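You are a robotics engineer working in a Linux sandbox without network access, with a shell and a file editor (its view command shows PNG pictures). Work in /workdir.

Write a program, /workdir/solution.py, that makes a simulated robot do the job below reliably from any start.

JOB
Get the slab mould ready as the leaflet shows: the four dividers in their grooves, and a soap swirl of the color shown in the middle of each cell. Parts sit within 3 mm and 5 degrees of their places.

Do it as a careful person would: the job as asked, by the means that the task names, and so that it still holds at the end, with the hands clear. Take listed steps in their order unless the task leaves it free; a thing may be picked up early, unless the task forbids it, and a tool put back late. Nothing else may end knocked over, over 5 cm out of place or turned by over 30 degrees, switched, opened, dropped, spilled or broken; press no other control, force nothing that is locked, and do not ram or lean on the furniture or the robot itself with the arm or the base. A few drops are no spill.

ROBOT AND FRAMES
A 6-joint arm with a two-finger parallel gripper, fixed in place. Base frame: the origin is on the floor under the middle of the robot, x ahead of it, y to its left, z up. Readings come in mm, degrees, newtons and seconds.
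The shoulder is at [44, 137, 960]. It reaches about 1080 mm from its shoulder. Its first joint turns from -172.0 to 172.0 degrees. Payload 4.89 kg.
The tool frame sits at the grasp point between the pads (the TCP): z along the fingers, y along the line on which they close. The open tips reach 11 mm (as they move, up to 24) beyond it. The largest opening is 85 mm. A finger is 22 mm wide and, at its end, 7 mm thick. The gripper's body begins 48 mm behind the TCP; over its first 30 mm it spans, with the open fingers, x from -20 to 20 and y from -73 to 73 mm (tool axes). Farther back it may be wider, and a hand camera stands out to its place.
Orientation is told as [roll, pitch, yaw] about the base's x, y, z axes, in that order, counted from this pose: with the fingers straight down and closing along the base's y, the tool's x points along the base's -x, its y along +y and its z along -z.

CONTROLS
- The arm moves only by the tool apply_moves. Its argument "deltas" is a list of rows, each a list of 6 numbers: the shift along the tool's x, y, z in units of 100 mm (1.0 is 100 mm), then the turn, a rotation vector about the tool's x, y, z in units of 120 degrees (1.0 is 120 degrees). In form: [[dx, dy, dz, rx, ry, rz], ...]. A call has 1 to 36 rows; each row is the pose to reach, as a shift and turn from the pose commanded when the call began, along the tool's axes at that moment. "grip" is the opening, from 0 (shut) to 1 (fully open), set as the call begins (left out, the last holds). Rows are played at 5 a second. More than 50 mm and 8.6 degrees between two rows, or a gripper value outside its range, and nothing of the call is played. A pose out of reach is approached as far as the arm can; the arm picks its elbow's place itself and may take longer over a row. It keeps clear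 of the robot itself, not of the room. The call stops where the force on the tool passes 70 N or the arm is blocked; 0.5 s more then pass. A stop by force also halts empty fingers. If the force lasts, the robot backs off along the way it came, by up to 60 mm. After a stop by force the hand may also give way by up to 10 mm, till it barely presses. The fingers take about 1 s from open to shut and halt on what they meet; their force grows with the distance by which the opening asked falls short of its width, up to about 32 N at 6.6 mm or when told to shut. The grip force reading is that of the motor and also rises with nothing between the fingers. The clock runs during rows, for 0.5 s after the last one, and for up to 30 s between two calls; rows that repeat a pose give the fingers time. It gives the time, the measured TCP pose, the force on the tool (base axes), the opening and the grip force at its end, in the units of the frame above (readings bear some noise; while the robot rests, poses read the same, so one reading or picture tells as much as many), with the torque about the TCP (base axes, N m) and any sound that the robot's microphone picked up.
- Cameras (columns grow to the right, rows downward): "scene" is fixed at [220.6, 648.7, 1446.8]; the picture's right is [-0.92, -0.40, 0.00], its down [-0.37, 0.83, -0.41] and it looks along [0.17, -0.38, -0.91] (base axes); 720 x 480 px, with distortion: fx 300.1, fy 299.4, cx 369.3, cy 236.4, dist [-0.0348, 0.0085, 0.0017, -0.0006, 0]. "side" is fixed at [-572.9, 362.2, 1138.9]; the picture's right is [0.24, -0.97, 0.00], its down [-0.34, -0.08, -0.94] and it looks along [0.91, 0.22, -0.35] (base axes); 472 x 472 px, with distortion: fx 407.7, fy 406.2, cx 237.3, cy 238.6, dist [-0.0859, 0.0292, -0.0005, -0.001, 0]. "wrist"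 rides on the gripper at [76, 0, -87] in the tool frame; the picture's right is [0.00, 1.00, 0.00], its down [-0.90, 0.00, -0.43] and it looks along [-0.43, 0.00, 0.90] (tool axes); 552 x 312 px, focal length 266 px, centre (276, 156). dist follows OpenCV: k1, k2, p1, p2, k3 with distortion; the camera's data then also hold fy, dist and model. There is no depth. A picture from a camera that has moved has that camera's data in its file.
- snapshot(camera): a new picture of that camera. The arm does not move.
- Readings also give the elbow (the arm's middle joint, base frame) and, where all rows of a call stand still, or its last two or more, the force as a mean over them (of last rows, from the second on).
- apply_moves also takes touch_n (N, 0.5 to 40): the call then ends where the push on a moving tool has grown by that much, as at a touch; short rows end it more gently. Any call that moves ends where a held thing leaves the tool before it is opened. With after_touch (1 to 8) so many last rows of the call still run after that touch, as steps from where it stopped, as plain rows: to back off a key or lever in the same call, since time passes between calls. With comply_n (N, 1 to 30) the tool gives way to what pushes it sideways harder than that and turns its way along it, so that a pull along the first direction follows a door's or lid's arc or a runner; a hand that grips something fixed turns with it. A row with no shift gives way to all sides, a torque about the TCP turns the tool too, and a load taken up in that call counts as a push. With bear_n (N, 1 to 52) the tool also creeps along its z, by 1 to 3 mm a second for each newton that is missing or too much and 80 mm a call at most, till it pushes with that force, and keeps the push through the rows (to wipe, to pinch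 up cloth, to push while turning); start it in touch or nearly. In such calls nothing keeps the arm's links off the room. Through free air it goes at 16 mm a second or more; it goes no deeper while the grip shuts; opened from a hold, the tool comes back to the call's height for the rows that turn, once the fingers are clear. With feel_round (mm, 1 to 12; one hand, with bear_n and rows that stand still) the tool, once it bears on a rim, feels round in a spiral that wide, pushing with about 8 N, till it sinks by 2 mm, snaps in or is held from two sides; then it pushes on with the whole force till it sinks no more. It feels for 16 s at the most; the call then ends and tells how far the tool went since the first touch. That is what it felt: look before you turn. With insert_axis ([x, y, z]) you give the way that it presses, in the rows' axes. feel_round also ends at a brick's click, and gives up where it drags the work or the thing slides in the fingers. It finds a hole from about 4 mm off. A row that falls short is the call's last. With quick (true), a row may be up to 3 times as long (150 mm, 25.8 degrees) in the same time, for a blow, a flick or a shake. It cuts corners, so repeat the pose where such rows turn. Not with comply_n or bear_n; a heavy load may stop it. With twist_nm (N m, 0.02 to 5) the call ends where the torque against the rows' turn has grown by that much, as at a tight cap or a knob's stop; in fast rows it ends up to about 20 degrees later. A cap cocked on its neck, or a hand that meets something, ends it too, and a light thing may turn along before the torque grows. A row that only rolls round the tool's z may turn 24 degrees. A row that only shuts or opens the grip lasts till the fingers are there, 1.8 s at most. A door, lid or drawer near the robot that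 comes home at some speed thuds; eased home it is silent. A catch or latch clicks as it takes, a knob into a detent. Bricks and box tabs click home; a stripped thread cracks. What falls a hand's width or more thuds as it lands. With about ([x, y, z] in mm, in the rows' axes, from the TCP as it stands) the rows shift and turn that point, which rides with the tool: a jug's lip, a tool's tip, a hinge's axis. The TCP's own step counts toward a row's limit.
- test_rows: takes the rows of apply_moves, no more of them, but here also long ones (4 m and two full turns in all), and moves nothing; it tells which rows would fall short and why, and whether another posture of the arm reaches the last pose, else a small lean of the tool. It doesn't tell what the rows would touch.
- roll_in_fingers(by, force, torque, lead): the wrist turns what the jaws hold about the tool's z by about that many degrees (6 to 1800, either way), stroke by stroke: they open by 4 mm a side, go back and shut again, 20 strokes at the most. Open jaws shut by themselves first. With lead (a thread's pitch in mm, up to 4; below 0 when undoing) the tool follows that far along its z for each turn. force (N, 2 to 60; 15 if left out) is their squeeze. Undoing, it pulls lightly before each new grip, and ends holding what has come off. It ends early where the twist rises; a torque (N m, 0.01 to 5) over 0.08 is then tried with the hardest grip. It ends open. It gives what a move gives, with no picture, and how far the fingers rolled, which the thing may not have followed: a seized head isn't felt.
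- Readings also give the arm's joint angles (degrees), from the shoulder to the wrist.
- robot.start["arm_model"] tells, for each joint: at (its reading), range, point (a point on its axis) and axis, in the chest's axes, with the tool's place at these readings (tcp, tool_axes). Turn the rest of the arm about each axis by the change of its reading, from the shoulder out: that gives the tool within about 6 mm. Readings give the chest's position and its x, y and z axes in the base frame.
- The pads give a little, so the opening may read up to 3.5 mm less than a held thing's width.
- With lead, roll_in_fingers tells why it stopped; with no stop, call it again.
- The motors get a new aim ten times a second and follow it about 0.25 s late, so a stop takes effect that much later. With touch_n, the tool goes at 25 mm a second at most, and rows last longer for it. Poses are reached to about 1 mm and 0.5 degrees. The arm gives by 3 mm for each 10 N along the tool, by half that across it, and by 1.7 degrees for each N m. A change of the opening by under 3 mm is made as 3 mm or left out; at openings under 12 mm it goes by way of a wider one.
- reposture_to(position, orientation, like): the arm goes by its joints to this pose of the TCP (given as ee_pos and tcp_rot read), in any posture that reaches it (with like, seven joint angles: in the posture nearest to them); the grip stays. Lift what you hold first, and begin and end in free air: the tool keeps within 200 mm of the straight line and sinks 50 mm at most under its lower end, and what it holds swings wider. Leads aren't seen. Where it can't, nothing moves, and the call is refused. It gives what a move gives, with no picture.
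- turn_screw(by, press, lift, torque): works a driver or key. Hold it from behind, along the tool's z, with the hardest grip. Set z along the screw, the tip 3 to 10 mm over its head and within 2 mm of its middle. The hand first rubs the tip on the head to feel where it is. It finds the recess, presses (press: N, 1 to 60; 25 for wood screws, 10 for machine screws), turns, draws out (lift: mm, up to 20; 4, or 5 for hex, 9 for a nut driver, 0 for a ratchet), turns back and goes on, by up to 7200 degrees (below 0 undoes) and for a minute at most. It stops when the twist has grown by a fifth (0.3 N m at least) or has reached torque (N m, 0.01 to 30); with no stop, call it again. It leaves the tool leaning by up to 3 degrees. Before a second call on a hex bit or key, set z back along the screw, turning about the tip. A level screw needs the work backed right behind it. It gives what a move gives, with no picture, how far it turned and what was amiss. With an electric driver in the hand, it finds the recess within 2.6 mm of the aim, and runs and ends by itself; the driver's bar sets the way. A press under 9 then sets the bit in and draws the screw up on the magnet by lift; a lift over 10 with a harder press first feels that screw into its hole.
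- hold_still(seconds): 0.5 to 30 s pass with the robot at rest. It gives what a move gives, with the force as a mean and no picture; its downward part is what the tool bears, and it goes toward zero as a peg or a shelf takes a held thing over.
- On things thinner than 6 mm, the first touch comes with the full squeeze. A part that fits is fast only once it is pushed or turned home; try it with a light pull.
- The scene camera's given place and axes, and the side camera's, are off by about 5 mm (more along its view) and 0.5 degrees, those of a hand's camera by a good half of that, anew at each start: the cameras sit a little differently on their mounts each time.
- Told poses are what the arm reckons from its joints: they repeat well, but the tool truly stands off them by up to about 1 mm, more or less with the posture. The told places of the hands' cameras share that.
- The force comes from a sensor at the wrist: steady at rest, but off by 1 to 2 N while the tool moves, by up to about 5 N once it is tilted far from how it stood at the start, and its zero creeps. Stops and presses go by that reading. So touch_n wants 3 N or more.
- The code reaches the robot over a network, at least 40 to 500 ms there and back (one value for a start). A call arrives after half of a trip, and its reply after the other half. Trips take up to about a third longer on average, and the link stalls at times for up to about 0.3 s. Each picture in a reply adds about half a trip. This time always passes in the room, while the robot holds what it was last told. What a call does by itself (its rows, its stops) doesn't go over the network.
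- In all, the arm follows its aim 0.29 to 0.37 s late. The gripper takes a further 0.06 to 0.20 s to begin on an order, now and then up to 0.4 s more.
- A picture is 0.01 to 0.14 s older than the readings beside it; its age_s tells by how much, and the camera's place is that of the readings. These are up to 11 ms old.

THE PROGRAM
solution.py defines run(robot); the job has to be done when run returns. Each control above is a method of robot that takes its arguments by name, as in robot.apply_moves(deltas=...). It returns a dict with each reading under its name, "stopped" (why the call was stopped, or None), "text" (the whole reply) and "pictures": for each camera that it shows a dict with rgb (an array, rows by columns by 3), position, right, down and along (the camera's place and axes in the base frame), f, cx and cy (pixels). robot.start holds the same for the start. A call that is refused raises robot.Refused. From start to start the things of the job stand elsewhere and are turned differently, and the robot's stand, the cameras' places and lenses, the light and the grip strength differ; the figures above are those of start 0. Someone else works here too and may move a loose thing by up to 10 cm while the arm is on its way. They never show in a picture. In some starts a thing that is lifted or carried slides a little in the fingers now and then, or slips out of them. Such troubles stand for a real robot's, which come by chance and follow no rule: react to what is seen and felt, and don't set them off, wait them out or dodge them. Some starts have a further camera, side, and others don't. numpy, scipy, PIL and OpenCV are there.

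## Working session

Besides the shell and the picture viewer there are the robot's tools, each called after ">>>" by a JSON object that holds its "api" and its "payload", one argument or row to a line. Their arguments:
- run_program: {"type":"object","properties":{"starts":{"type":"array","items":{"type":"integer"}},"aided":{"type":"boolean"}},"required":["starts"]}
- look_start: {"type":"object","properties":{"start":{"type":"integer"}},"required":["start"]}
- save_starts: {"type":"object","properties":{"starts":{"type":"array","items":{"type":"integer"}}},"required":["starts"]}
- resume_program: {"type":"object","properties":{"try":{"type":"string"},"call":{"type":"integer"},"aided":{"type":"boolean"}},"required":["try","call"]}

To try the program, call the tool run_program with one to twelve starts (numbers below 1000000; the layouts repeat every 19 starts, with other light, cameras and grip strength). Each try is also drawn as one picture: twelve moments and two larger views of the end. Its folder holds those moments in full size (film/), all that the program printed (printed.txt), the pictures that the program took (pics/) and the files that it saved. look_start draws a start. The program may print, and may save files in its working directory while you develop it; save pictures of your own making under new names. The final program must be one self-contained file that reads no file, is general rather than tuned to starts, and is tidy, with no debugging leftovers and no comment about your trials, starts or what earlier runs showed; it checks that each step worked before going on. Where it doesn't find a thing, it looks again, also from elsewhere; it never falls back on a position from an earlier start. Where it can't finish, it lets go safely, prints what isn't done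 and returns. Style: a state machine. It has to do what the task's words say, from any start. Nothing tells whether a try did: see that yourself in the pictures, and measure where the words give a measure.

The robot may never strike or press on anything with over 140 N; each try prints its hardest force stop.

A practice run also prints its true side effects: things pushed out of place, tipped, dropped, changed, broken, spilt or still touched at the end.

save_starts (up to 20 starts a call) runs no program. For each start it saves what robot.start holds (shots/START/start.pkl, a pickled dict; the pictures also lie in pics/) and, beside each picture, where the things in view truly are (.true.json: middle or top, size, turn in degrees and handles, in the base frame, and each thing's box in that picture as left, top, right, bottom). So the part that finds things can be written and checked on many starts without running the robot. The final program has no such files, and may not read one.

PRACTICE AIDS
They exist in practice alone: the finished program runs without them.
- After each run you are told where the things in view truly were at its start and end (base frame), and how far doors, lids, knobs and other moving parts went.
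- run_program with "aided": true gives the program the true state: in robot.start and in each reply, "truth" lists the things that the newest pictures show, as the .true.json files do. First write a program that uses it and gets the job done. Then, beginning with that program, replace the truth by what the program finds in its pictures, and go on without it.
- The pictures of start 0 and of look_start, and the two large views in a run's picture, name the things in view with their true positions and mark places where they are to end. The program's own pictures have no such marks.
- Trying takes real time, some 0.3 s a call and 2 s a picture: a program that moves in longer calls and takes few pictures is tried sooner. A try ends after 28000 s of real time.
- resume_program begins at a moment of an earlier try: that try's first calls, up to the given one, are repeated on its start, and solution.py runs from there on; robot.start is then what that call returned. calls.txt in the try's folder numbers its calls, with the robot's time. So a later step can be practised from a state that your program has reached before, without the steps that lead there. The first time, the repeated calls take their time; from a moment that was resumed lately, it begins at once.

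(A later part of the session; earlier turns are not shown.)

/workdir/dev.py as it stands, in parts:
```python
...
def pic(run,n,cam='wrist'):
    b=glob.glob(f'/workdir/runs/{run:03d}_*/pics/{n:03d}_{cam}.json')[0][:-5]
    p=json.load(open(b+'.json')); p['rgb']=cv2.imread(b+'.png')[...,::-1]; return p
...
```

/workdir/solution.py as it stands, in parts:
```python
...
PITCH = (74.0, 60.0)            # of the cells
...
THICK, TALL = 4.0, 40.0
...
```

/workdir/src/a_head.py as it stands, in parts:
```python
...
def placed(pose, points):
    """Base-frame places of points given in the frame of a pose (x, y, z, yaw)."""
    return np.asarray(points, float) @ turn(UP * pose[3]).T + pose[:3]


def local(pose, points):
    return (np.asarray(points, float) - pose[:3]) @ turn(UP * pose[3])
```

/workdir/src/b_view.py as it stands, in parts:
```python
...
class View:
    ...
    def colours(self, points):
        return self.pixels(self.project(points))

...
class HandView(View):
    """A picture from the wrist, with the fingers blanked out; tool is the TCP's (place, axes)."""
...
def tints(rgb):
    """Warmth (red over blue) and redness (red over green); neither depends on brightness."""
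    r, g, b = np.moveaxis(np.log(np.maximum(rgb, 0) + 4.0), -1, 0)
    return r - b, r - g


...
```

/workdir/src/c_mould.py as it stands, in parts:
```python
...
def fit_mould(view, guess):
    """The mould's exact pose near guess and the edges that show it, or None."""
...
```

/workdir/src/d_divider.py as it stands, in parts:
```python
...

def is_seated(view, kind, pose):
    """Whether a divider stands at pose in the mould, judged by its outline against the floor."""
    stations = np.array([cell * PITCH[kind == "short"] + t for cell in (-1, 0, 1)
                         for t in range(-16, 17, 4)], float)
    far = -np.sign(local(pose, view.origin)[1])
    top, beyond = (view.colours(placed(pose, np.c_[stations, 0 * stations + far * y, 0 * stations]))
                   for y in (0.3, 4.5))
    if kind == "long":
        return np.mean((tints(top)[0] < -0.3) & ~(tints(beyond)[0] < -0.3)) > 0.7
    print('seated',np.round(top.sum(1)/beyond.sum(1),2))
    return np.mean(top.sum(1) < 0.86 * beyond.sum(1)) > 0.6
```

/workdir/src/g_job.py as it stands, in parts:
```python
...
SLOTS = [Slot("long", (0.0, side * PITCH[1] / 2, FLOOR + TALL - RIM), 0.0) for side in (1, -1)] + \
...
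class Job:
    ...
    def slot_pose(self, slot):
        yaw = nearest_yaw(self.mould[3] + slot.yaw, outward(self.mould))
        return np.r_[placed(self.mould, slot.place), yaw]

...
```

```bash
cd /workdir; cat src/g_job.py; cat dev.py mo.py tr.py t_coarse.py build.sh
```

```text
# ---------------------------------------------------------------- the job

Slot = namedtuple("Slot", "kind place yaw")
SLOTS = [Slot("long", (0.0, side * PITCH[1] / 2, FLOOR + TALL - RIM), 0.0) for side in (1, -1)] + \
        [Slot("short", (side * PITCH[0] / 2, 0.0, FLOOR + TALL - RIM), 90.0) for side in (1, -1)]
CELLS = {((col - 1) * PITCH[0], (1 - row) * PITCH[1], FLOOR + SWIRL_TALL / 2 - RIM): colour
         for row, colours in enumerate(PLAN) for col, colour in enumerate(colours)}
CARRY = RIM + 85.0              # the TCP's lowest height on the way between places
WORKSPACE = np.array([400.0, 400.0, TABLE])
SWIRL_DEPTH = 18.0              # of a held swirl's middle, along the fingers


class Stuck(Exception):
    """The job cannot be carried on."""


class Job:
    """A state machine: each state is a method that returns the next one."""

    def __init__(self, robot):
        self.robot, self.arm = robot, Arm(robot)
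        self.mount, self.balance, self.margin = np.zeros(6), np.ones(3, np.float32), 16
        self.mould, self.boards, self.swirls, self.vacated = None, {}, [], []
        self.open_slots, self.open_cells = list(SLOTS), list(CELLS)
        self.slot = self.swirl = self.cell = self.held = None
        self.tries = Counter()

    def run(self):
        state = self.survey
        while state:
            try:
                print('STATE',state.__name__,self.arm.reply['time'])
                state = state()
            except (Stuck, self.robot.Refused) as reason:
                state = self.give_up(reason)

    def count(self, task, limit):
        self.tries[task] += 1
        if self.tries[task] > limit:
            raise Stuck(f"{task} failed {limit} times")
        return self.tries[task]

    # ---- looking and moving

    def look(self):
        reply = self.robot.snapshot(camera="wrist")
        self.truth = reply.get('truth',[]); print('  look',self.arm.place.round(1),round(self.arm.opening,1))
        return HandView(reply["pictures"]["wrist"], self.mount, self.balance, self.arm.opening, self.margin)

    def fixed_views(self):
        return [View(self.robot.snapshot(camera=name)["pictures"][name])
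                for name in self.robot.start["pictures"] if name != "wrist"]

    def travel(self, place, axes, **options):
        """Goes up, across and down, clear of all that is on the table."""
        arm, legs = self.arm, []
        if arm.place[2] < CARRY - 1:
            legs.append((at_height(arm.place, CARRY), arm.axes))
        if place[2] < CARRY - 1:
            legs.append((at_height(place, CARRY), axes))
        if not arm.go(*legs, (place, axes), **options):
            print('  travel stopped',arm.reply['text'])
            return False
        return True

    def look_from(self, camera, yaw, grip=None):
        """A picture with the camera at this place, tilted and drawn in as far as reach demands."""
        for lean in range(0, 60, 3):
            axes = tool_axes(yaw, leaning(outward(camera), lean))
            place = camera - axes @ HandView.CAMERA_PLACE - heading(outward(camera)) * 3 * lean
            if in_reach(place, axes):
                break
        self.travel(place, axes, grip=grip)
        return self.look()

    def slot_pose(self, slot):
        yaw = nearest_yaw(self.mould[3] + slot.yaw, outward(self.mould))
        return np.r_[placed(self.mould, slot.place), yaw]

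    def track_mould(self, view):
        """Updates the mould's pose from a picture; tells whether the picture showed it."""
        fit = fit_mould(view, self.mould)
        if fit is None:
            for _, guess in find_mould(view, self.mould, 160.0):
                fit = fit_mould(view, np.r_[guess[:3], nearest_yaw(guess[3], self.mould[3])])
        if fit is not None:
            if gap(fit[0],self.mould)>1: print('  MOULD MOVED',self.mould,fit[0])
            self.mould = fit[0]
        return fit is not None

    def search_mould(self, guesses):
        """Looks from high up at each guess until the hand's camera has the mould."""
        for guess in guesses:
            yaw = outward(guess)
            view = self.look_from(at_height(guess, RIM + 370.0) - 200.0 * heading(yaw), yaw)
            for _, rough in find_mould(view, guess, 250.0, count=2):
                like = yaw - 90 if self.mould is None else self.mould[3]
                fit = fit_mould(view, np.r_[rough[:3], nearest_yaw(rough[3], like)])
                if fit is not None:
                    self.mould = fit[0]
                    return view
        raise Stuck("the mould was not found")

    def sweep(self):
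        """Places all round the robot's reach, for a search."""
        return [at_height(FIRST_AXIS + 650.0 * heading(yaw), TABLE) for yaw in (60, 30, 90, 0, 120, -30)]

    def refind_mould(self):
        self.count("finding the mould", 8)
        self.search_mould([self.mould] + self.sweep())

    def find_board(self, name):
        """Looks for a board anew: with the fixed cameras, then with the hand's."""
        self.count(f"finding the {name}", 6)
        def views():
            yield from self.fixed_views()
            for guess in self.sweep():
                yaw = outward(guess)
                yield self.look_from(at_height(guess, RIM + 370.0) - 200.0 * heading(yaw), yaw)
        for view in views():
            boards = find_boards(view, WORKSPACE, 600.0)
            if name in boards:
                self.boards[name] = boards[name]
                return
        raise Stuck(f"the board with the {name} was not found")

    # ---- states: getting ready

    def survey(self):
        guesses = []
        for name, picture in self.robot.start["pictures"].items():
            if name != "wrist":
                view = View(picture)
                guesses += find_mould(view, WORKSPACE, 600.0, count=2)
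                self.boards = find_boards(view, WORKSPACE, 600.0) | self.boards
        guesses = [pose for _, pose in sorted(guesses, key=lambda guess: -guess[0])]
        view = self.search_mould(guesses[:3] + self.sweep())
        self.balance = colour_balance(view, self.mould)
        return self.calibrate_camera

    def calibrate_camera(self):
        self.count("calibrating the hand's camera", 4)
        ahead, sights = nearest_yaw(self.mould[3], outward(self.mould), 90.0), []
        for spin, height, back, aside in ((0, 290, 110, 80), (0, 180, 125, 0), (0, 290, 110, -80),
                                          (-80, 190, 130, 0), (80, 190, 130, 0)):
            yaw = ahead + spin
            view = self.look_from(self.mould[:3] + height * UP - back * heading(yaw)
                                  + aside * heading(yaw + 90), yaw)
            fit = fit_mould(view, self.mould)
            if fit is None:
                self.refind_mould()
                return self.calibrate_camera
            sights.append((view, *fit))
        mount, self.mould, worst = calibrate(sights)
        print('  calibrated',mount.round(2),self.mould.round(2),round(worst,2),self.balance)
        if worst > 0.6:
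            return self.calibrate_camera
        self.mount, self.margin = mount, 4
        return self.inspect

    def inspect(self):
        """Looks into the mould, notes what is in place and picks the next step."""
        yaw = nearest_yaw(self.mould[3] + 90, outward(self.mould))
        before = self.mould
        view = self.look_from(self.mould[:3] + 215.0 * UP - 90.0 * heading(yaw), yaw, FULL_OPENING)
        if not self.track_mould(view):
            self.refind_mould()
        if gap(before, self.mould) > 8 or abs(before[3] - self.mould[3]) > 8:
            return self.inspect
        self.open_slots = [s for s in SLOTS if not is_seated(view, s.kind, self.slot_pose(s))]
        if self.open_slots:
            self.slot = self.open_slots[0]
            return self.fetch_divider
        self.open_cells = []
        for cell, colour in CELLS.items():
            middle = placed(self.mould, cell)
            swirl = fit_swirl(view, Swirl(colour, middle, UP), 22.0, slack=0.3)
            if swirl is None:
                self.open_cells.append(cell)
                continue
            print('  cell',cell[:2],swirl.colour,(swirl.centre-middle).round(1),round(angle_between(swirl.axis,UP),1))
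            if swirl.colour != colour or gap(swirl.centre, middle) > 1.8:
                self.swirl = swirl
                self.open_cells.append(cell)
                raise Stuck('misplaced')
        return self.choose_swirl if self.open_cells else self.finish

    # ---- states: dividers

    def spot_divider(self, kind):
        """The rough pose of a divider of this kind on its board, or None."""
        if "dividers" not in self.boards:
            self.find_board("dividers")
        board = self.boards["dividers"]
        yaw = nearest_yaw(board[3] + 90, outward(board))
        for aside in (0.0, 70.0, -70.0):
            view = self.look_from(board[:3] + 300.0 * UP - 130.0 * heading(yaw)
                                  + aside * heading(yaw + 90), yaw, FULL_OPENING)
            found = find_dividers(view, kind, board, 260.0)
            found = [pose for pose in found if not self.in_mould(pose)]
            if found:
                return min(found, key=lambda pose: gap(pose, board))
        return None

    def in_mould(self, point, margin=0.0):
        return (np.abs(local(self.mould, point[:3])[:2]) < np.add(WALL_HALF, margin)).all()

    @staticmethod
    def divider_grip(kind, pose):
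        """Where the TCP is when it holds a divider at pose."""
        return pose[:3] + (GRIP_FROM_END - LENGTH[kind] / 2) * heading(pose[3]) + GRIP_OVER_TOP * UP

    def fetch_divider(self):
        kind, arm = self.slot.kind, self.arm
        self.count(f"fetching a {kind} divider", 12)
        pose = self.spot_divider(kind)
        if pose is None:
            self.find_board("dividers")
            return self.fetch_divider
        for _ in range(4):
            pose[3] = nearest_yaw(pose[3], outward(pose))
            above = self.divider_grip(kind, pose) + 90.0 * UP
            self.travel(above, tool_axes(pose[3]), grip=50.0)
            view = self.look()
            exact = fit_divider(view, kind, pose)
            print('  divider',pose.round(1),exact if exact is None else exact.round(2))
            if exact is None:
                near = [p for p in find_dividers(view, kind, pose, 160.0) if gap(p, pose) < 30]
                if not near:
                    return self.fetch_divider
                pose = near[0]
                continue
            shift, pose = local(pose, exact[:3]), exact
            if abs(shift[1]) < 2.5 and abs(shift[0]) < 12:
                break
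        else:
            return self.fetch_divider
        grip, axes = self.divider_grip(kind, pose), tool_axes(pose[3])
        arm.go((grip + 50.0 * UP, axes), (grip + 28.0 * UP, axes), step=15.0, grip=22.0, rest=3)
        if arm.go((grip, axes), step=3.0, touch_n=5.0):
            arm.set_grip(0.0)
            if self.holds(THICK):
                view = self.look()
                held = fit_held_divider(view, kind)
                print('  held',arm.opening,held if held is None else (view.to_tool(held[:3]).round(2),round(held[3]-bearing(-view.tool[1][:,0]),2)))
                if held is not None and abs(view.to_tool(held[:3])[0] + LENGTH[kind] / 2 - GRIP_FROM_END) < 1.5:
                    arm.shift(25.0 * UP, step=8.0, touch_n=12.0)
                    return self.seat_divider
            arm.set_grip(22.0)
        arm.shift(60.0 * UP)
        return self.fetch_divider

    def holds(self, width):
        return width - 2.5 < self.arm.opening < width + 2.5 and self.arm.reply["grasp_force"] > 3

    def seat_divider(self):
        kind, arm = self.slot.kind, self.arm
        self.count(f"seating a {kind} divider", 12)
        half = LENGTH[kind] / 2
        goal = self.slot_pose(self.slot)
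        self.travel(at_height(self.divider_grip(kind, goal), RIM + 105.0), tool_axes(goal[3]))
        hover = RIM + TALL + GRIP_OVER_TOP + 8.0
        for look in range(8):
            view = self.look()
            if not self.holds(THICK):
                print('  LOST divider',arm.reply['text'],self.truth)
                raise Stuck('lost')
            if not self.track_mould(view):
                self.refind_mould()
                return self.seat_divider
            held = fit_held_divider(view, kind)
            print('  held',arm.opening,held if held is None else (view.to_tool(held[:3]).round(2),round(held[3]-bearing(-view.tool[1][:,0]),2)),[(t['centre'],t['tilt']) for t in self.truth if t['name'].endswith('divider') and t['centre'][2]>775])
            if held is None:
                raise Stuck('no end')
            goal = self.slot_pose(self.slot)
            spin = wrap(goal[3] - held[3], 180)
            foot = held[:3] + TALL * view.tool[1][:, 2]
            error = local(goal, foot)
            print('  error',error[:2].round(2),round(spin,2))
            if look and abs(error[0]) < 0.4 and abs(error[1]) + half * abs(np.radians(spin)) < 0.3 + 0.05 * look:
                break
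            lever = view.tool[0] - foot
            shift = goal[:3] + turn(spin * UP) @ lever - view.tool[0]
            if gap(shift, (0, 0)) > 15:
                return self.seat_divider
            arm.go((at_height(arm.place + shift, hover), turn(spin * UP) @ arm.axes), step=15.0, rest=2)
        f0,t0=arm.force,np.array(arm.reply['torque'])
        free = arm.shift(-11.0 * UP, step=1.0, touch_n=3.0, rest=3)
        print('  enter',free,(arm.force-f0).round(1),((np.array(arm.reply['torque'])-t0)@arm.axes).round(2))
        if not free:
            arm.shift(15*UP)
            return self.seat_divider
        arm.shift(-27.0 * UP, step=1.5, touch_n=6.0)
        print('  seat depth',round(arm.place[2]-(FLOOR+TALL+GRIP_OVER_TOP),1),arm.force)
        arm.set_grip(16.0)
        arm.shift(40.0 * UP, step=15.0)
        return self.inspect

    # ---- states: swirls

    def spot_swirls(self):
        if "swirls" not in self.boards:
            self.find_board("swirls")
        board = self.boards["swirls"]
        yaw = outward(board)
        view = self.look_from(board[:3] + 270.0 * UP - 170.0 * heading(yaw), yaw, FULL_OPENING)
        self.swirls = [s for s in find_swirls(view, board, 260.0) if not self.in_mould(s.centre, 10.0)]
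        print('  swirls',[(s.colour,s.centre[:2].round()) for s in self.swirls])

    def choose_swirl(self):
        wanted = {CELLS[cell] for cell in self.open_cells}
        if not any(s.colour in wanted for s in self.swirls):
            self.count("finding the swirls", 8)
            self.spot_swirls()
            return self.choose_swirl
        self.swirl = min((s for s in self.swirls if s.colour in wanted),
                         key=lambda s: gap(s.centre, FIRST_AXIS))
        self.swirls = [s for s in self.swirls if s is not self.swirl]
        return self.fetch_swirl

    def plan_swirl_grip(self, swirl, others):
        """The tool pose that takes a swirl by its side, as nearly along its axis as reach allows."""
        out, best = outward(swirl.centre), None
        axis = UP if angle_between(swirl.axis, UP) < 5 else swirl.axis
        for lean in range(0, 60, 2):
            along = turn(leaning(out, lean)) @ -axis
            for spin in range(-90, 91, 10):
                axes = tool_axes(out + spin, swing_between(-UP, along))
                place = swirl.centre - (SWIRL_DEPTH + 0.08 * lean) * along
                if abs(axes[:, 1] @ axis) > 0.05 or not in_reach(place + 30 * UP, axes):
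                    continue
                fingers = [swirl.centre + y * axes[:, 1] + x * axes[:, 0] for y in (-30, 30) for x in (-9, 0, 9)]
                room = min([gap(f, other.centre) - SWIRL_RADIUS for f in fingers for other in others] + [20.0])
                cost = lean + 0.03 * abs(spin) + 2.0 * (20.0 - room) + 60 * abs(axes[2, 1])
                if best is None or cost < best[0]:
                    best = cost, place, axes
        return best and best[1:]

    def fetch_swirl(self):
        arm, rough = self.arm, self.swirl
        self.count("fetching a swirl", 40)
        yaw = outward(rough.centre)
        view = self.look_from(at_height(rough.centre, BOARD + 185.0) - 105.0 * heading(yaw), yaw, 60.0)
        swirl = fit_swirl(view, rough, 25.0, tilts=(0.0, 22.0))
        print('  swirl',swirl and (swirl.colour,swirl.centre.round(1),round(angle_between(swirl.axis,UP),1)),[(t['name'],t['centre'],t['tilt']) for t in self.truth if gap(t['centre'],rough.centre)<30])
        cells = [cell for cell in self.open_cells if swirl and CELLS[cell] == swirl.colour]
        if not cells:
            self.swirls = []
            return self.choose_swirl
        self.cell = cells[0]
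        others = [s for s in find_swirls(view, swirl.centre, 90.0) + self.swirls if gap(s.centre, swirl.centre) > 28]
        place, axes = self.plan_swirl_grip(swirl, others)
        print('  grip',place.round(1),Arm.parameters(place,axes)[3:].round(1))
        arm.go((place + 55.0 * UP, axes), (place + 25.0 * UP, axes), step=25.0, grip=44.0, rest=2)
        if arm.go((place, axes), step=3.0, touch_n=5.0):
            arm.set_grip(0.0)
            if self.holds(2 * SWIRL_RADIUS):
                self.held = Swirl(swirl.colour, (swirl.centre - place) @ axes, swirl.axis @ axes)
                if angle_between(swirl.axis, UP) < 5:
                    self.vacated.append(swirl.centre)
                arm.shift(30.0 * UP, step=10.0)
                return self.set_swirl if angle_between(self.held.axis, -UP) < 10 else self.restand_swirl
            print('  grasp failed',arm.opening)
            arm.set_grip(44.0)
        arm.shift(40.0 * UP)
        self.swirls = []
        return self.choose_swirl

    def upright_grip(self, centre, yaw):
        """The tool pose that has the held swirl stand upright at centre."""
        axes = tool_axes(yaw)
        axes = turn(swing_between(axes @ self.held.axis, UP)) @ axes
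        return centre - axes @ self.held.centre, axes

    def measure_held_swirl(self, view):
        guess = Swirl(None, view.from_tool(self.held.centre), view.tool[1] @ self.held.axis)
        swirl = fit_swirl(view, guess, 10.0, tilts=(0.0, 12.0))
        if swirl is not None:
            new = Swirl(swirl.colour, view.to_tool(swirl.centre), swirl.axis @ view.tool[1])
            print('  in hand',self.held.centre.round(1),new.centre.round(1),round(angle_between(new.axis,self.held.axis),1),self.arm.opening)
            self.held = new
        else: print('  in hand: not seen')

    def lower_swirl(self, place, axes):
        arm = self.arm
        arm.go((place + 45.0 * UP, axes), step=20.0, rest=0)
        arm.go((place + 4.0 * UP, axes), step=4.0, touch_n=6.0)
        arm.shift(-8.0 * UP, step=1.0, touch_n=3.0)
        print('  lowered',(arm.place-place).round(1),arm.opening)
        arm.set_grip(37.0)
        arm.shift(45.0 * UP, step=15.0)

    def restand_swirl(self):
        spot = min(self.vacated, key=lambda p: gap(p, FIRST_AXIS))
        place, axes = self.upright_grip(spot, outward(spot))
        self.travel(at_height(place, CARRY), axes)
        self.lower_swirl(place, axes)
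        self.swirl = Swirl(self.held.colour, spot, UP)
        return self.fetch_swirl

    def set_swirl(self):
        arm = self.arm
        self.count("setting a swirl", 40)
        yaw = nearest_yaw(self.mould[3] + 90, outward(self.mould))
        place, axes = self.upright_grip(placed(self.mould, self.cell), yaw)
        self.travel(at_height(place, CARRY + 15.0), axes)
        view = self.look()
        if not self.holds(2 * SWIRL_RADIUS):
            print('  LOST swirl',arm.reply['text'])
            self.fixed_views()
            self.swirls=[]
            arm.set_grip(60)
            return self.inspect
        before = self.mould
        if not self.track_mould(view):
            self.refind_mould()
        if gap(before, self.mould) > 8:
            return self.set_swirl
        self.measure_held_swirl(view)
        yaw = nearest_yaw(self.mould[3] + 90, yaw)
        self.lower_swirl(*self.upright_grip(placed(self.mould, self.cell), yaw))
        return self.inspect

    # ---- states: the end

    def finish(self):
        print("The mould is ready: four dividers and nine swirls are in place.")

    def give_up(self, reason):
        print(f"Not finished: {reason}.")
        self.fixed_views()


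def run(robot):
    Job(robot).run()
import json,glob,time,sys,pickle
import warnings; warnings.filterwarnings('ignore')
for f in sorted(glob.glob('/workdir/src/[a-f]_*.py')): exec(compile(open(f).read(),f,'exec'))
from mo import mont
np.set_printoptions(precision=2,suppress=True,linewidth=170)
def pic(run,n,cam='wrist'):
    b=glob.glob(f'/workdir/runs/{run:03d}_*/pics/{n:03d}_{cam}.json')[0][:-5]
    p=json.load(open(b+'.json')); p['rgb']=cv2.imread(b+'.png')[...,::-1]; return p
def show(v): return np.nan_to_num(v if isinstance(v,np.ndarray) else v.rgb,nan=90)[...,::-1].clip(0,255).astype(np.uint8).copy()
import sys,cv2,numpy as np
def mont(ims,cols,out,scale=1):
    ims=[cv2.resize(i,None,fx=scale,fy=scale,interpolation=cv2.INTER_CUBIC) for i in ims]
    h=max(i.shape[0] for i in ims); w=max(i.shape[1] for i in ims)
    ims=[cv2.copyMakeBorder(i,0,h-i.shape[0],0,w-i.shape[1],0) for i in ims]
    while len(ims)%cols: ims.append(np.zeros_like(ims[0]))
    cv2.imwrite(out,np.vstack([np.hstack(ims[k:k+cols]) for k in range(0,len(ims),cols)]))
if __name__=='__main__':
    out,cols,scale=sys.argv[1],int(sys.argv[2]),float(sys.argv[3])
    ims=[]
    for f in sys.argv[4:]:
        im=cv2.imread(f); cv2.putText(im,f.split('/')[-1][:-4],(3,12),0,.4,(255,0,255),1); ims.append(im)
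    mont(ims,cols,out,scale)
import json,glob,pickle,numpy as np
def load(i): return pickle.load(open(f'shots/{i}/start.pkl','rb'))
def truth(i):
    out=[]
    for f in sorted(glob.glob(f'shots/{i}/pics/*.true.json')):
        for x in json.load(open(f))['things']:
            if not any(x['name']==o['name'] and x['centre']==o['centre'] for o in out): out.append(x)
    return out
if __name__=='__main__':
  for i in range(19):
    T=truth(i); S=[t for t in T if 'soap' in t['name']]
    P=np.array([s['centre'] for s in S]); D=np.linalg.norm(P[:,None,:2]-P[None,:,:2],axis=2)+np.eye(len(P))*999
    m=[t for t in T if t['name']=='slab mould'][0]; y=np.radians(m['yaw']); u=np.array([np.cos(y),np.sin(y)]); v=np.array([-u[1],u[0]])
    d=P[:,:2]-m['centre'][:2]; dm=np.hypot(np.maximum(abs(d@u)-123,0),np.maximum(abs(d@v)-102,0))
    print(i,len(S),'min gap',D.min().round(),'max reach',np.hypot(P[:,0]-60,P[:,1]).max().round(),'to mould',dm.min().round(),[(s['name'][:3],s['centre'][2],s['tilt']) for s in S if s['tilt'] or s['centre'][2]!=757], [t['tilt'] for t in T if 'divider' in t['name']])
import time,sys
exec(open('src/a_head.py').read()+open('src/b_view.py').read())
from tr import *
for i in range(19):
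    d=load(i); T=truth(i)
    m=[t for t in T if t['name']=='slab mould'][0]
    dv=np.mean([t['centre'] for t in T if t['name'].endswith('divider')],0); sw=np.mean([t['centre'] for t in T if 'soap' in t['name']],0)
    for c in('scene','side'):
        v=View(d['pictures'][c]); t0=time.time()
        f=find_mould(v,np.array([400,400,0.]),600,3); b=find_boards(v,np.array([400,400,0.]),600)
        print(i,c,[(round(s,2),round(gap(p,m['centre'])),round(wrap(p[3]-m['yaw'],180))) for s,p in f],{k:round(gap(p,dv if k=='dividers' else sw)) for k,p in b.items()},round(time.time()-t0,1))
#!/bin/bash
cd /workdir; cat src/[a-z]_*.py > solution.py; python3 -c "import ast;ast.parse(open('solution.py').read())"; wc -l solution.py
```

```bash
cd /workdir; ls runs/004_start0/pics | grep -v json | tr '\n' ' '; python3 mo.py v/a.png 2 1.6 runs/004_start0/pics/092_wrist.png runs/004_start0/pics/112_wrist.png; nproc
```

```text
000_scene.png 000_side.png 000_wrist.png 002_wrist.png 005_wrist.png 007_wrist.png 010_wrist.png 013_wrist.png 015_wrist.png 019_wrist.png 021_wrist.png 024_wrist.png 026_wrist.png 028_wrist.png 031_wrist.png 033_wrist.png 037_wrist.png 039_wrist.png 041_wrist.png 044_wrist.png 048_wrist.png 051_wrist.png 054_wrist.png 057_wrist.png 060_wrist.png 062_wrist.png 064_wrist.png 068_wrist.png 072_wrist.png 074_wrist.png 078_wrist.png 080_wrist.png 083_wrist.png 085_wrist.png 089_wrist.png 092_wrist.png 095_wrist.png 098_wrist.png 100_wrist.png 103_wrist.png 105_wrist.png 109_wrist.png 112_wrist.png 2
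```

View /workdir/v/a.png

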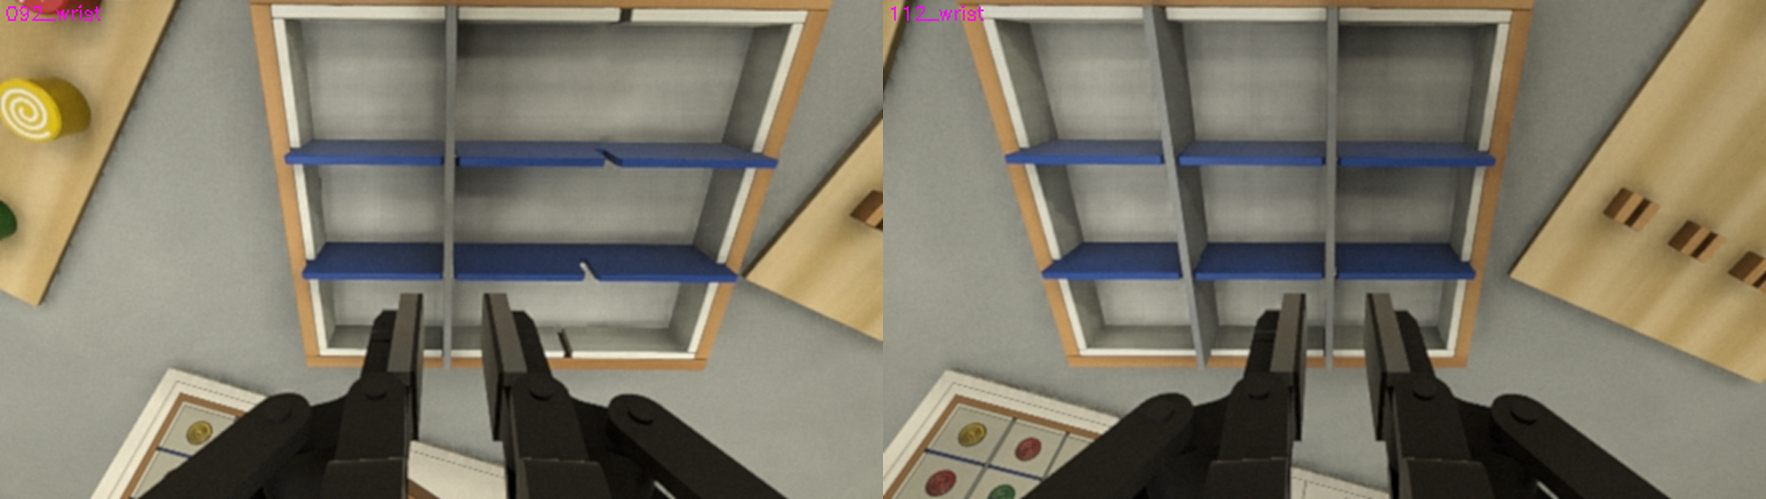

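```bash
cd /workdir; cat > t_seat.py <<'E'
from dev import *
mount=np.array([-3.885,0.277,-0.846,0.199,0.086,-0.141]); bal=np.array([.96,.97,1.08],np.float32); mould=np.array([264.73,641.5,777,13.28])
for n in (72,92,112):
    v=HandView(pic(4,n),mount,bal,30,4)
    f=fit_mould(v,mould); print(n,f and f[0])
    for s in (1,-1):
        pose=np.r_[placed(mould,(s*37,0,14)),mould[3]+90]
        st=np.array([c*60+t for c in(-1,0,1) for t in range(-16,17,8)],float)
        far=-np.sign(local(pose,v.origin)[1])
        top,bey=(v.colours(placed(pose,np.c_[st,0*st+far*y,0*st])) for y in (0.3,4.5))
        print(s,np.log(top.sum(1)/bey.sum(1)),'\n  ',tints(top)[0],'\n  ',tints(bey)[0])
E
python3 t_seat.py
```

```text
72 [264.43 641.47 776.95  13.31]
1 [  nan   nan   nan   nan  0.85 -0.03  1.     nan   nan   nan -0.01 -0.01  0.01 -0.01 -0.02] 
   [-0.02   nan   nan   nan -0.01 -0.03 -0.03   nan   nan   nan -0.02 -0.02 -0.01  0.02  0.02] 
   [  nan   nan   nan   nan  0.05 -0.03  0.1    nan   nan   nan -0.02 -0.02 -0.02  0.02  0.03]
-1 [-0.01 -0.03 -0.01 -0.01 -0.02  0.04  0.07  0.03  0.03  0.02  0.02 -0.01  0.01  0.01 -0.  ] 
   [ 0.03  0.05  0.03  0.03  0.02 -0.01 -0.03 -0.02 -0.02 -0.03 -0.01 -0.01 -0.01  0.02  0.03] 
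   [ 0.03  0.03  0.03  0.03  0.02 -0.02 -0.02 -0.02 -0.02 -0.04 -0.02 -0.01 -0.01  0.02  0.03]
92 [264.81 641.39 776.82  13.29]
1 [ 1.    0.26  0.07 -0.04  0.09  0.59  0.11  0.12  0.35  0.89  0.16  0.2   0.39  0.57  0.26] 
   [-0.02 -0.02 -0.    0.01 -0.   -0.02 -0.   -0.01 -0.01 -0.01 -0.03 -0.04 -0.04 -0.04 -0.04] 
   [ 0.07  0.03  0.03  0.04  0.04 -0.03 -0.    0.01  0.01 -0.59 -0.    0.01  0.01  0.05  0.03]
-1 [-0.   -0.03 -0.04  0.02  0.03  0.01 -0.01 -0.    0.02  0.02 -0.   -0.01  0.04   nan   nan] 
   [ 0.01  0.01  0.01  0.    0.01 -0.02 -0.01 -0.01 -0.01 -0.6  -0.02 -0.01  0.02   nan   nan] 
   [ 0.    0.02  0.01  0.01  0.02 -0.02 -0.01 -0.02 -0.02 -0.62 -0.01 -0.01  0.04  0.01   nan]
112 [264.91 641.5  776.88  13.25]
1 [ 0.05 -0.02 -0.01 -0.    0.08  0.07 -0.04 -0.01  0.17  1.04 -0.07 -0.13  0.12  0.39  0.38] 
   [-0.06 -0.07 -0.07 -0.07 -0.06 -0.07 -0.06 -0.06 -0.07 -0.08 -0.05 -0.06 -0.08 -0.07 -0.09] 
   [-0.04 -0.01 -0.02 -0.02 -0.02 -0.03 -0.03 -0.02 -0.03 -0.54 -0.02 -0.01 -0.01  0.03  0.04]
-1 [0.7  0.29 0.17 0.08 0.23 0.63 0.39 0.33 0.4  1.01 0.24 0.23 0.33 0.4  0.26] 
   [-0.02 -0.02 -0.03 -0.01 -0.02 -0.02 -0.02 -0.02 -0.02 -0.03 -0.03 -0.04 -0.04 -0.04 -0.05] 
   [ 0.01  0.04  0.02  0.04  0.04 -0.01  0.    0.01  0.03 -0.52  0.02  0.01  0.02  0.05  0.06]
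```

```bash
cd /workdir; python3 - <<'E'
s=open('src/d_divider.py').read()
i=s.index('def is_seated')
s=s[:i]+'''def is_seated(view, slot, mould):
    """Whether a slot has its divider: a long one shows blue, a short one hides the long ones."""
    def blue(points):
        return tints(view.colours(placed(mould, points)))[0] < -0.35

    u, v, top = slot.place
    camera = local(mould, view.origin)
    if slot.kind == "long":
        stations = [cell * PITCH[0] + t for cell in (-1, 0, 1) for t in range(-20, 21, 4)]
        beyond = v + 5.0 * np.sign(v - camera[1])
        return np.mean(blue([(t, v, top) for t in stations])
                       & ~blue([(t, beyond, top) for t in stations])) > 0.7
    face = -np.sign(camera[1]) * (PITCH[1] - THICK) / 2
    beside = u + 9.0 * np.sign(camera[0] - u)
    heights = np.arange(top - 35.0, top - 24.0, 2.0)
    return np.mean(~blue([(u, face, z) for z in heights])
                   & blue([(beside, face, z) for z in heights])) > 0.7
'''
open('src/d_divider.py','w').write(s)
s=open('src/g_job.py').read()
s=s.replace("is_seated(view, s.kind, self.slot_pose(s))","is_seated(view, s, self.mould)")
open('src/g_job.py','w').write(s)
E
./build.sh; cat > t_seat.py <<'E'
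exec(open('solution.py').read())
from dev import pic
mount=np.array([-3.885,0.277,-0.846,0.199,0.086,-0.141]); bal=np.array([.96,.97,1.08],np.float32); mould=np.array([264.73,641.5,777,13.28])
for n in (13,15,48,51,72,92,112):
    v=HandView(pic(4,n),mount,bal,30,4)
    print(n,local(mould,v.origin).round(),[bool(is_seated(v,s,mould)) for s in SLOTS])
E
python3 t_seat.py; python3 t_coarse.py
```

```text
1143 solution.py
13 [-96.  47. 290.] [False, False, False, False]
15 [-126.   -3.  201.] [False, False, False, False]
48 [-77.  26. 107.] [False, False, False, False]
51 [-78.  26. 207.] [True, False, False, False]
72 [-77. -35. 209.] [False, True, False, False]
92 [ 41. -77. 207.] [True, True, True, False]
112 [-32. -77. 209.] [True, True, True, True]
0 scene [(0.81, 4, -1)] {'swirls': 6, 'dividers': 5} 0.8
0 side [(0.49, 4, -1)] {'swirls': 14} 0.8
1 scene [(0.78, 4, 1)] {'dividers': 2, 'swirls': 12} 0.8
1 side [(0.44, 4, 1)] {'swirls': 1, 'dividers': 1} 0.8
2 scene [(0.97, 6, 0)] {'swirls': 6, 'dividers': 4} 0.8
2 side [(0.55, 24, 0), (0.35, 240, 84), (0.33, 363, 0)] {'swirls': 13} 0.8
3 scene [(0.54, 11, 0)] {'swirls': 15, 'dividers': 6} 0.8
3 side [(0.42, 10, 0)] {'swirls': 29} 0.8
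4 scene [(0.65, 10, 1)] {'swirls': 9, 'dividers': 10} 0.9
4 side [(0.44, 29, 1), (0.31, 237, -14)] {'swirls': 14} 0.9
5 scene [(0.61, 8, 0), (0.38, 298, -15)] {'dividers': 2, 'swirls': 7} 0.8
5 side [(0.42, 9, 0)] {'dividers': 9, 'swirls': 25} 0.8
6 scene [(0.65, 15, -1)] {'dividers': 10, 'swirls': 24} 0.8
6 side [(0.49, 19, 2)] {'swirls': 16} 0.8
7 scene [(0.61, 12, 0)] {'swirls': 11, 'dividers': 6} 0.8
7 side [(0.35, 19, 0)] {'swirls': 13, 'dividers': 22} 0.8
8 scene [(0.8, 4, -1)] {'swirls': 9, 'dividers': 5} 0.8
8 side [(0.61, 11, -1)] {'swirls': 11, 'dividers': 16} 0.8
9 scene [(0.79, 7, 0)] {'swirls': 8, 'dividers': 6} 0.9
9 side [(0.32, 13, 0)] {'swirls': 14, 'dividers': 302} 0.8
10 scene [(0.86, 9, -1)] {'swirls': 12, 'dividers': 6} 0.9
10 side [(0.51, 5, -1)] {'swirls': 8, 'dividers': 10} 0.8
11 scene [(0.7, 1, -1)] {'swirls': 4, 'dividers': 2} 0.8
11 side [(0.5, 16, -1), (0.39, 256, -22)] {'swirls': 9, 'dividers': 11} 0.8
12 scene [(0.84, 4, 0)] {'swirls': 9, 'dividers': 7} 0.8
12 side [] {'swirls': 5} 0.8
13 scene [(0.77, 3, 0)] {'swirls': 1, 'dividers': 3} 0.8
13 side [(0.43, 266, -6), (0.39, 6, 0)] {'swirls': 6} 0.8
14 scene [(0.35, 11, 1)] {'swirls': 8, 'dividers': 14} 0.9
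14 side [(0.47, 18, 1)] {'swirls': 11} 0.9
15 scene [(0.85, 9, 1)] {'swirls': 8, 'dividers': 14} 0.8
15 side [(0.41, 11, 1)] {'swirls': 11} 0.9
16 scene [(0.8, 11, 0)] {'swirls': 13, 'dividers': 9} 0.8
16 side [(0.34, 7, 0)] {'swirls': 4} 0.8
17 scene [(0.73, 7, 0)] {'swirls': 6, 'dividers': 6} 0.9
17 side [(0.59, 16, 0)] {'swirls': 5, 'dividers': 21} 0.9
18 scene [(0.44, 9, -1)] {'swirls': 4, 'dividers': 4} 0.9
18 side [(0.4, 12, -1), (0.32, 211, -88)] {'swirls': 6} 0.9
```

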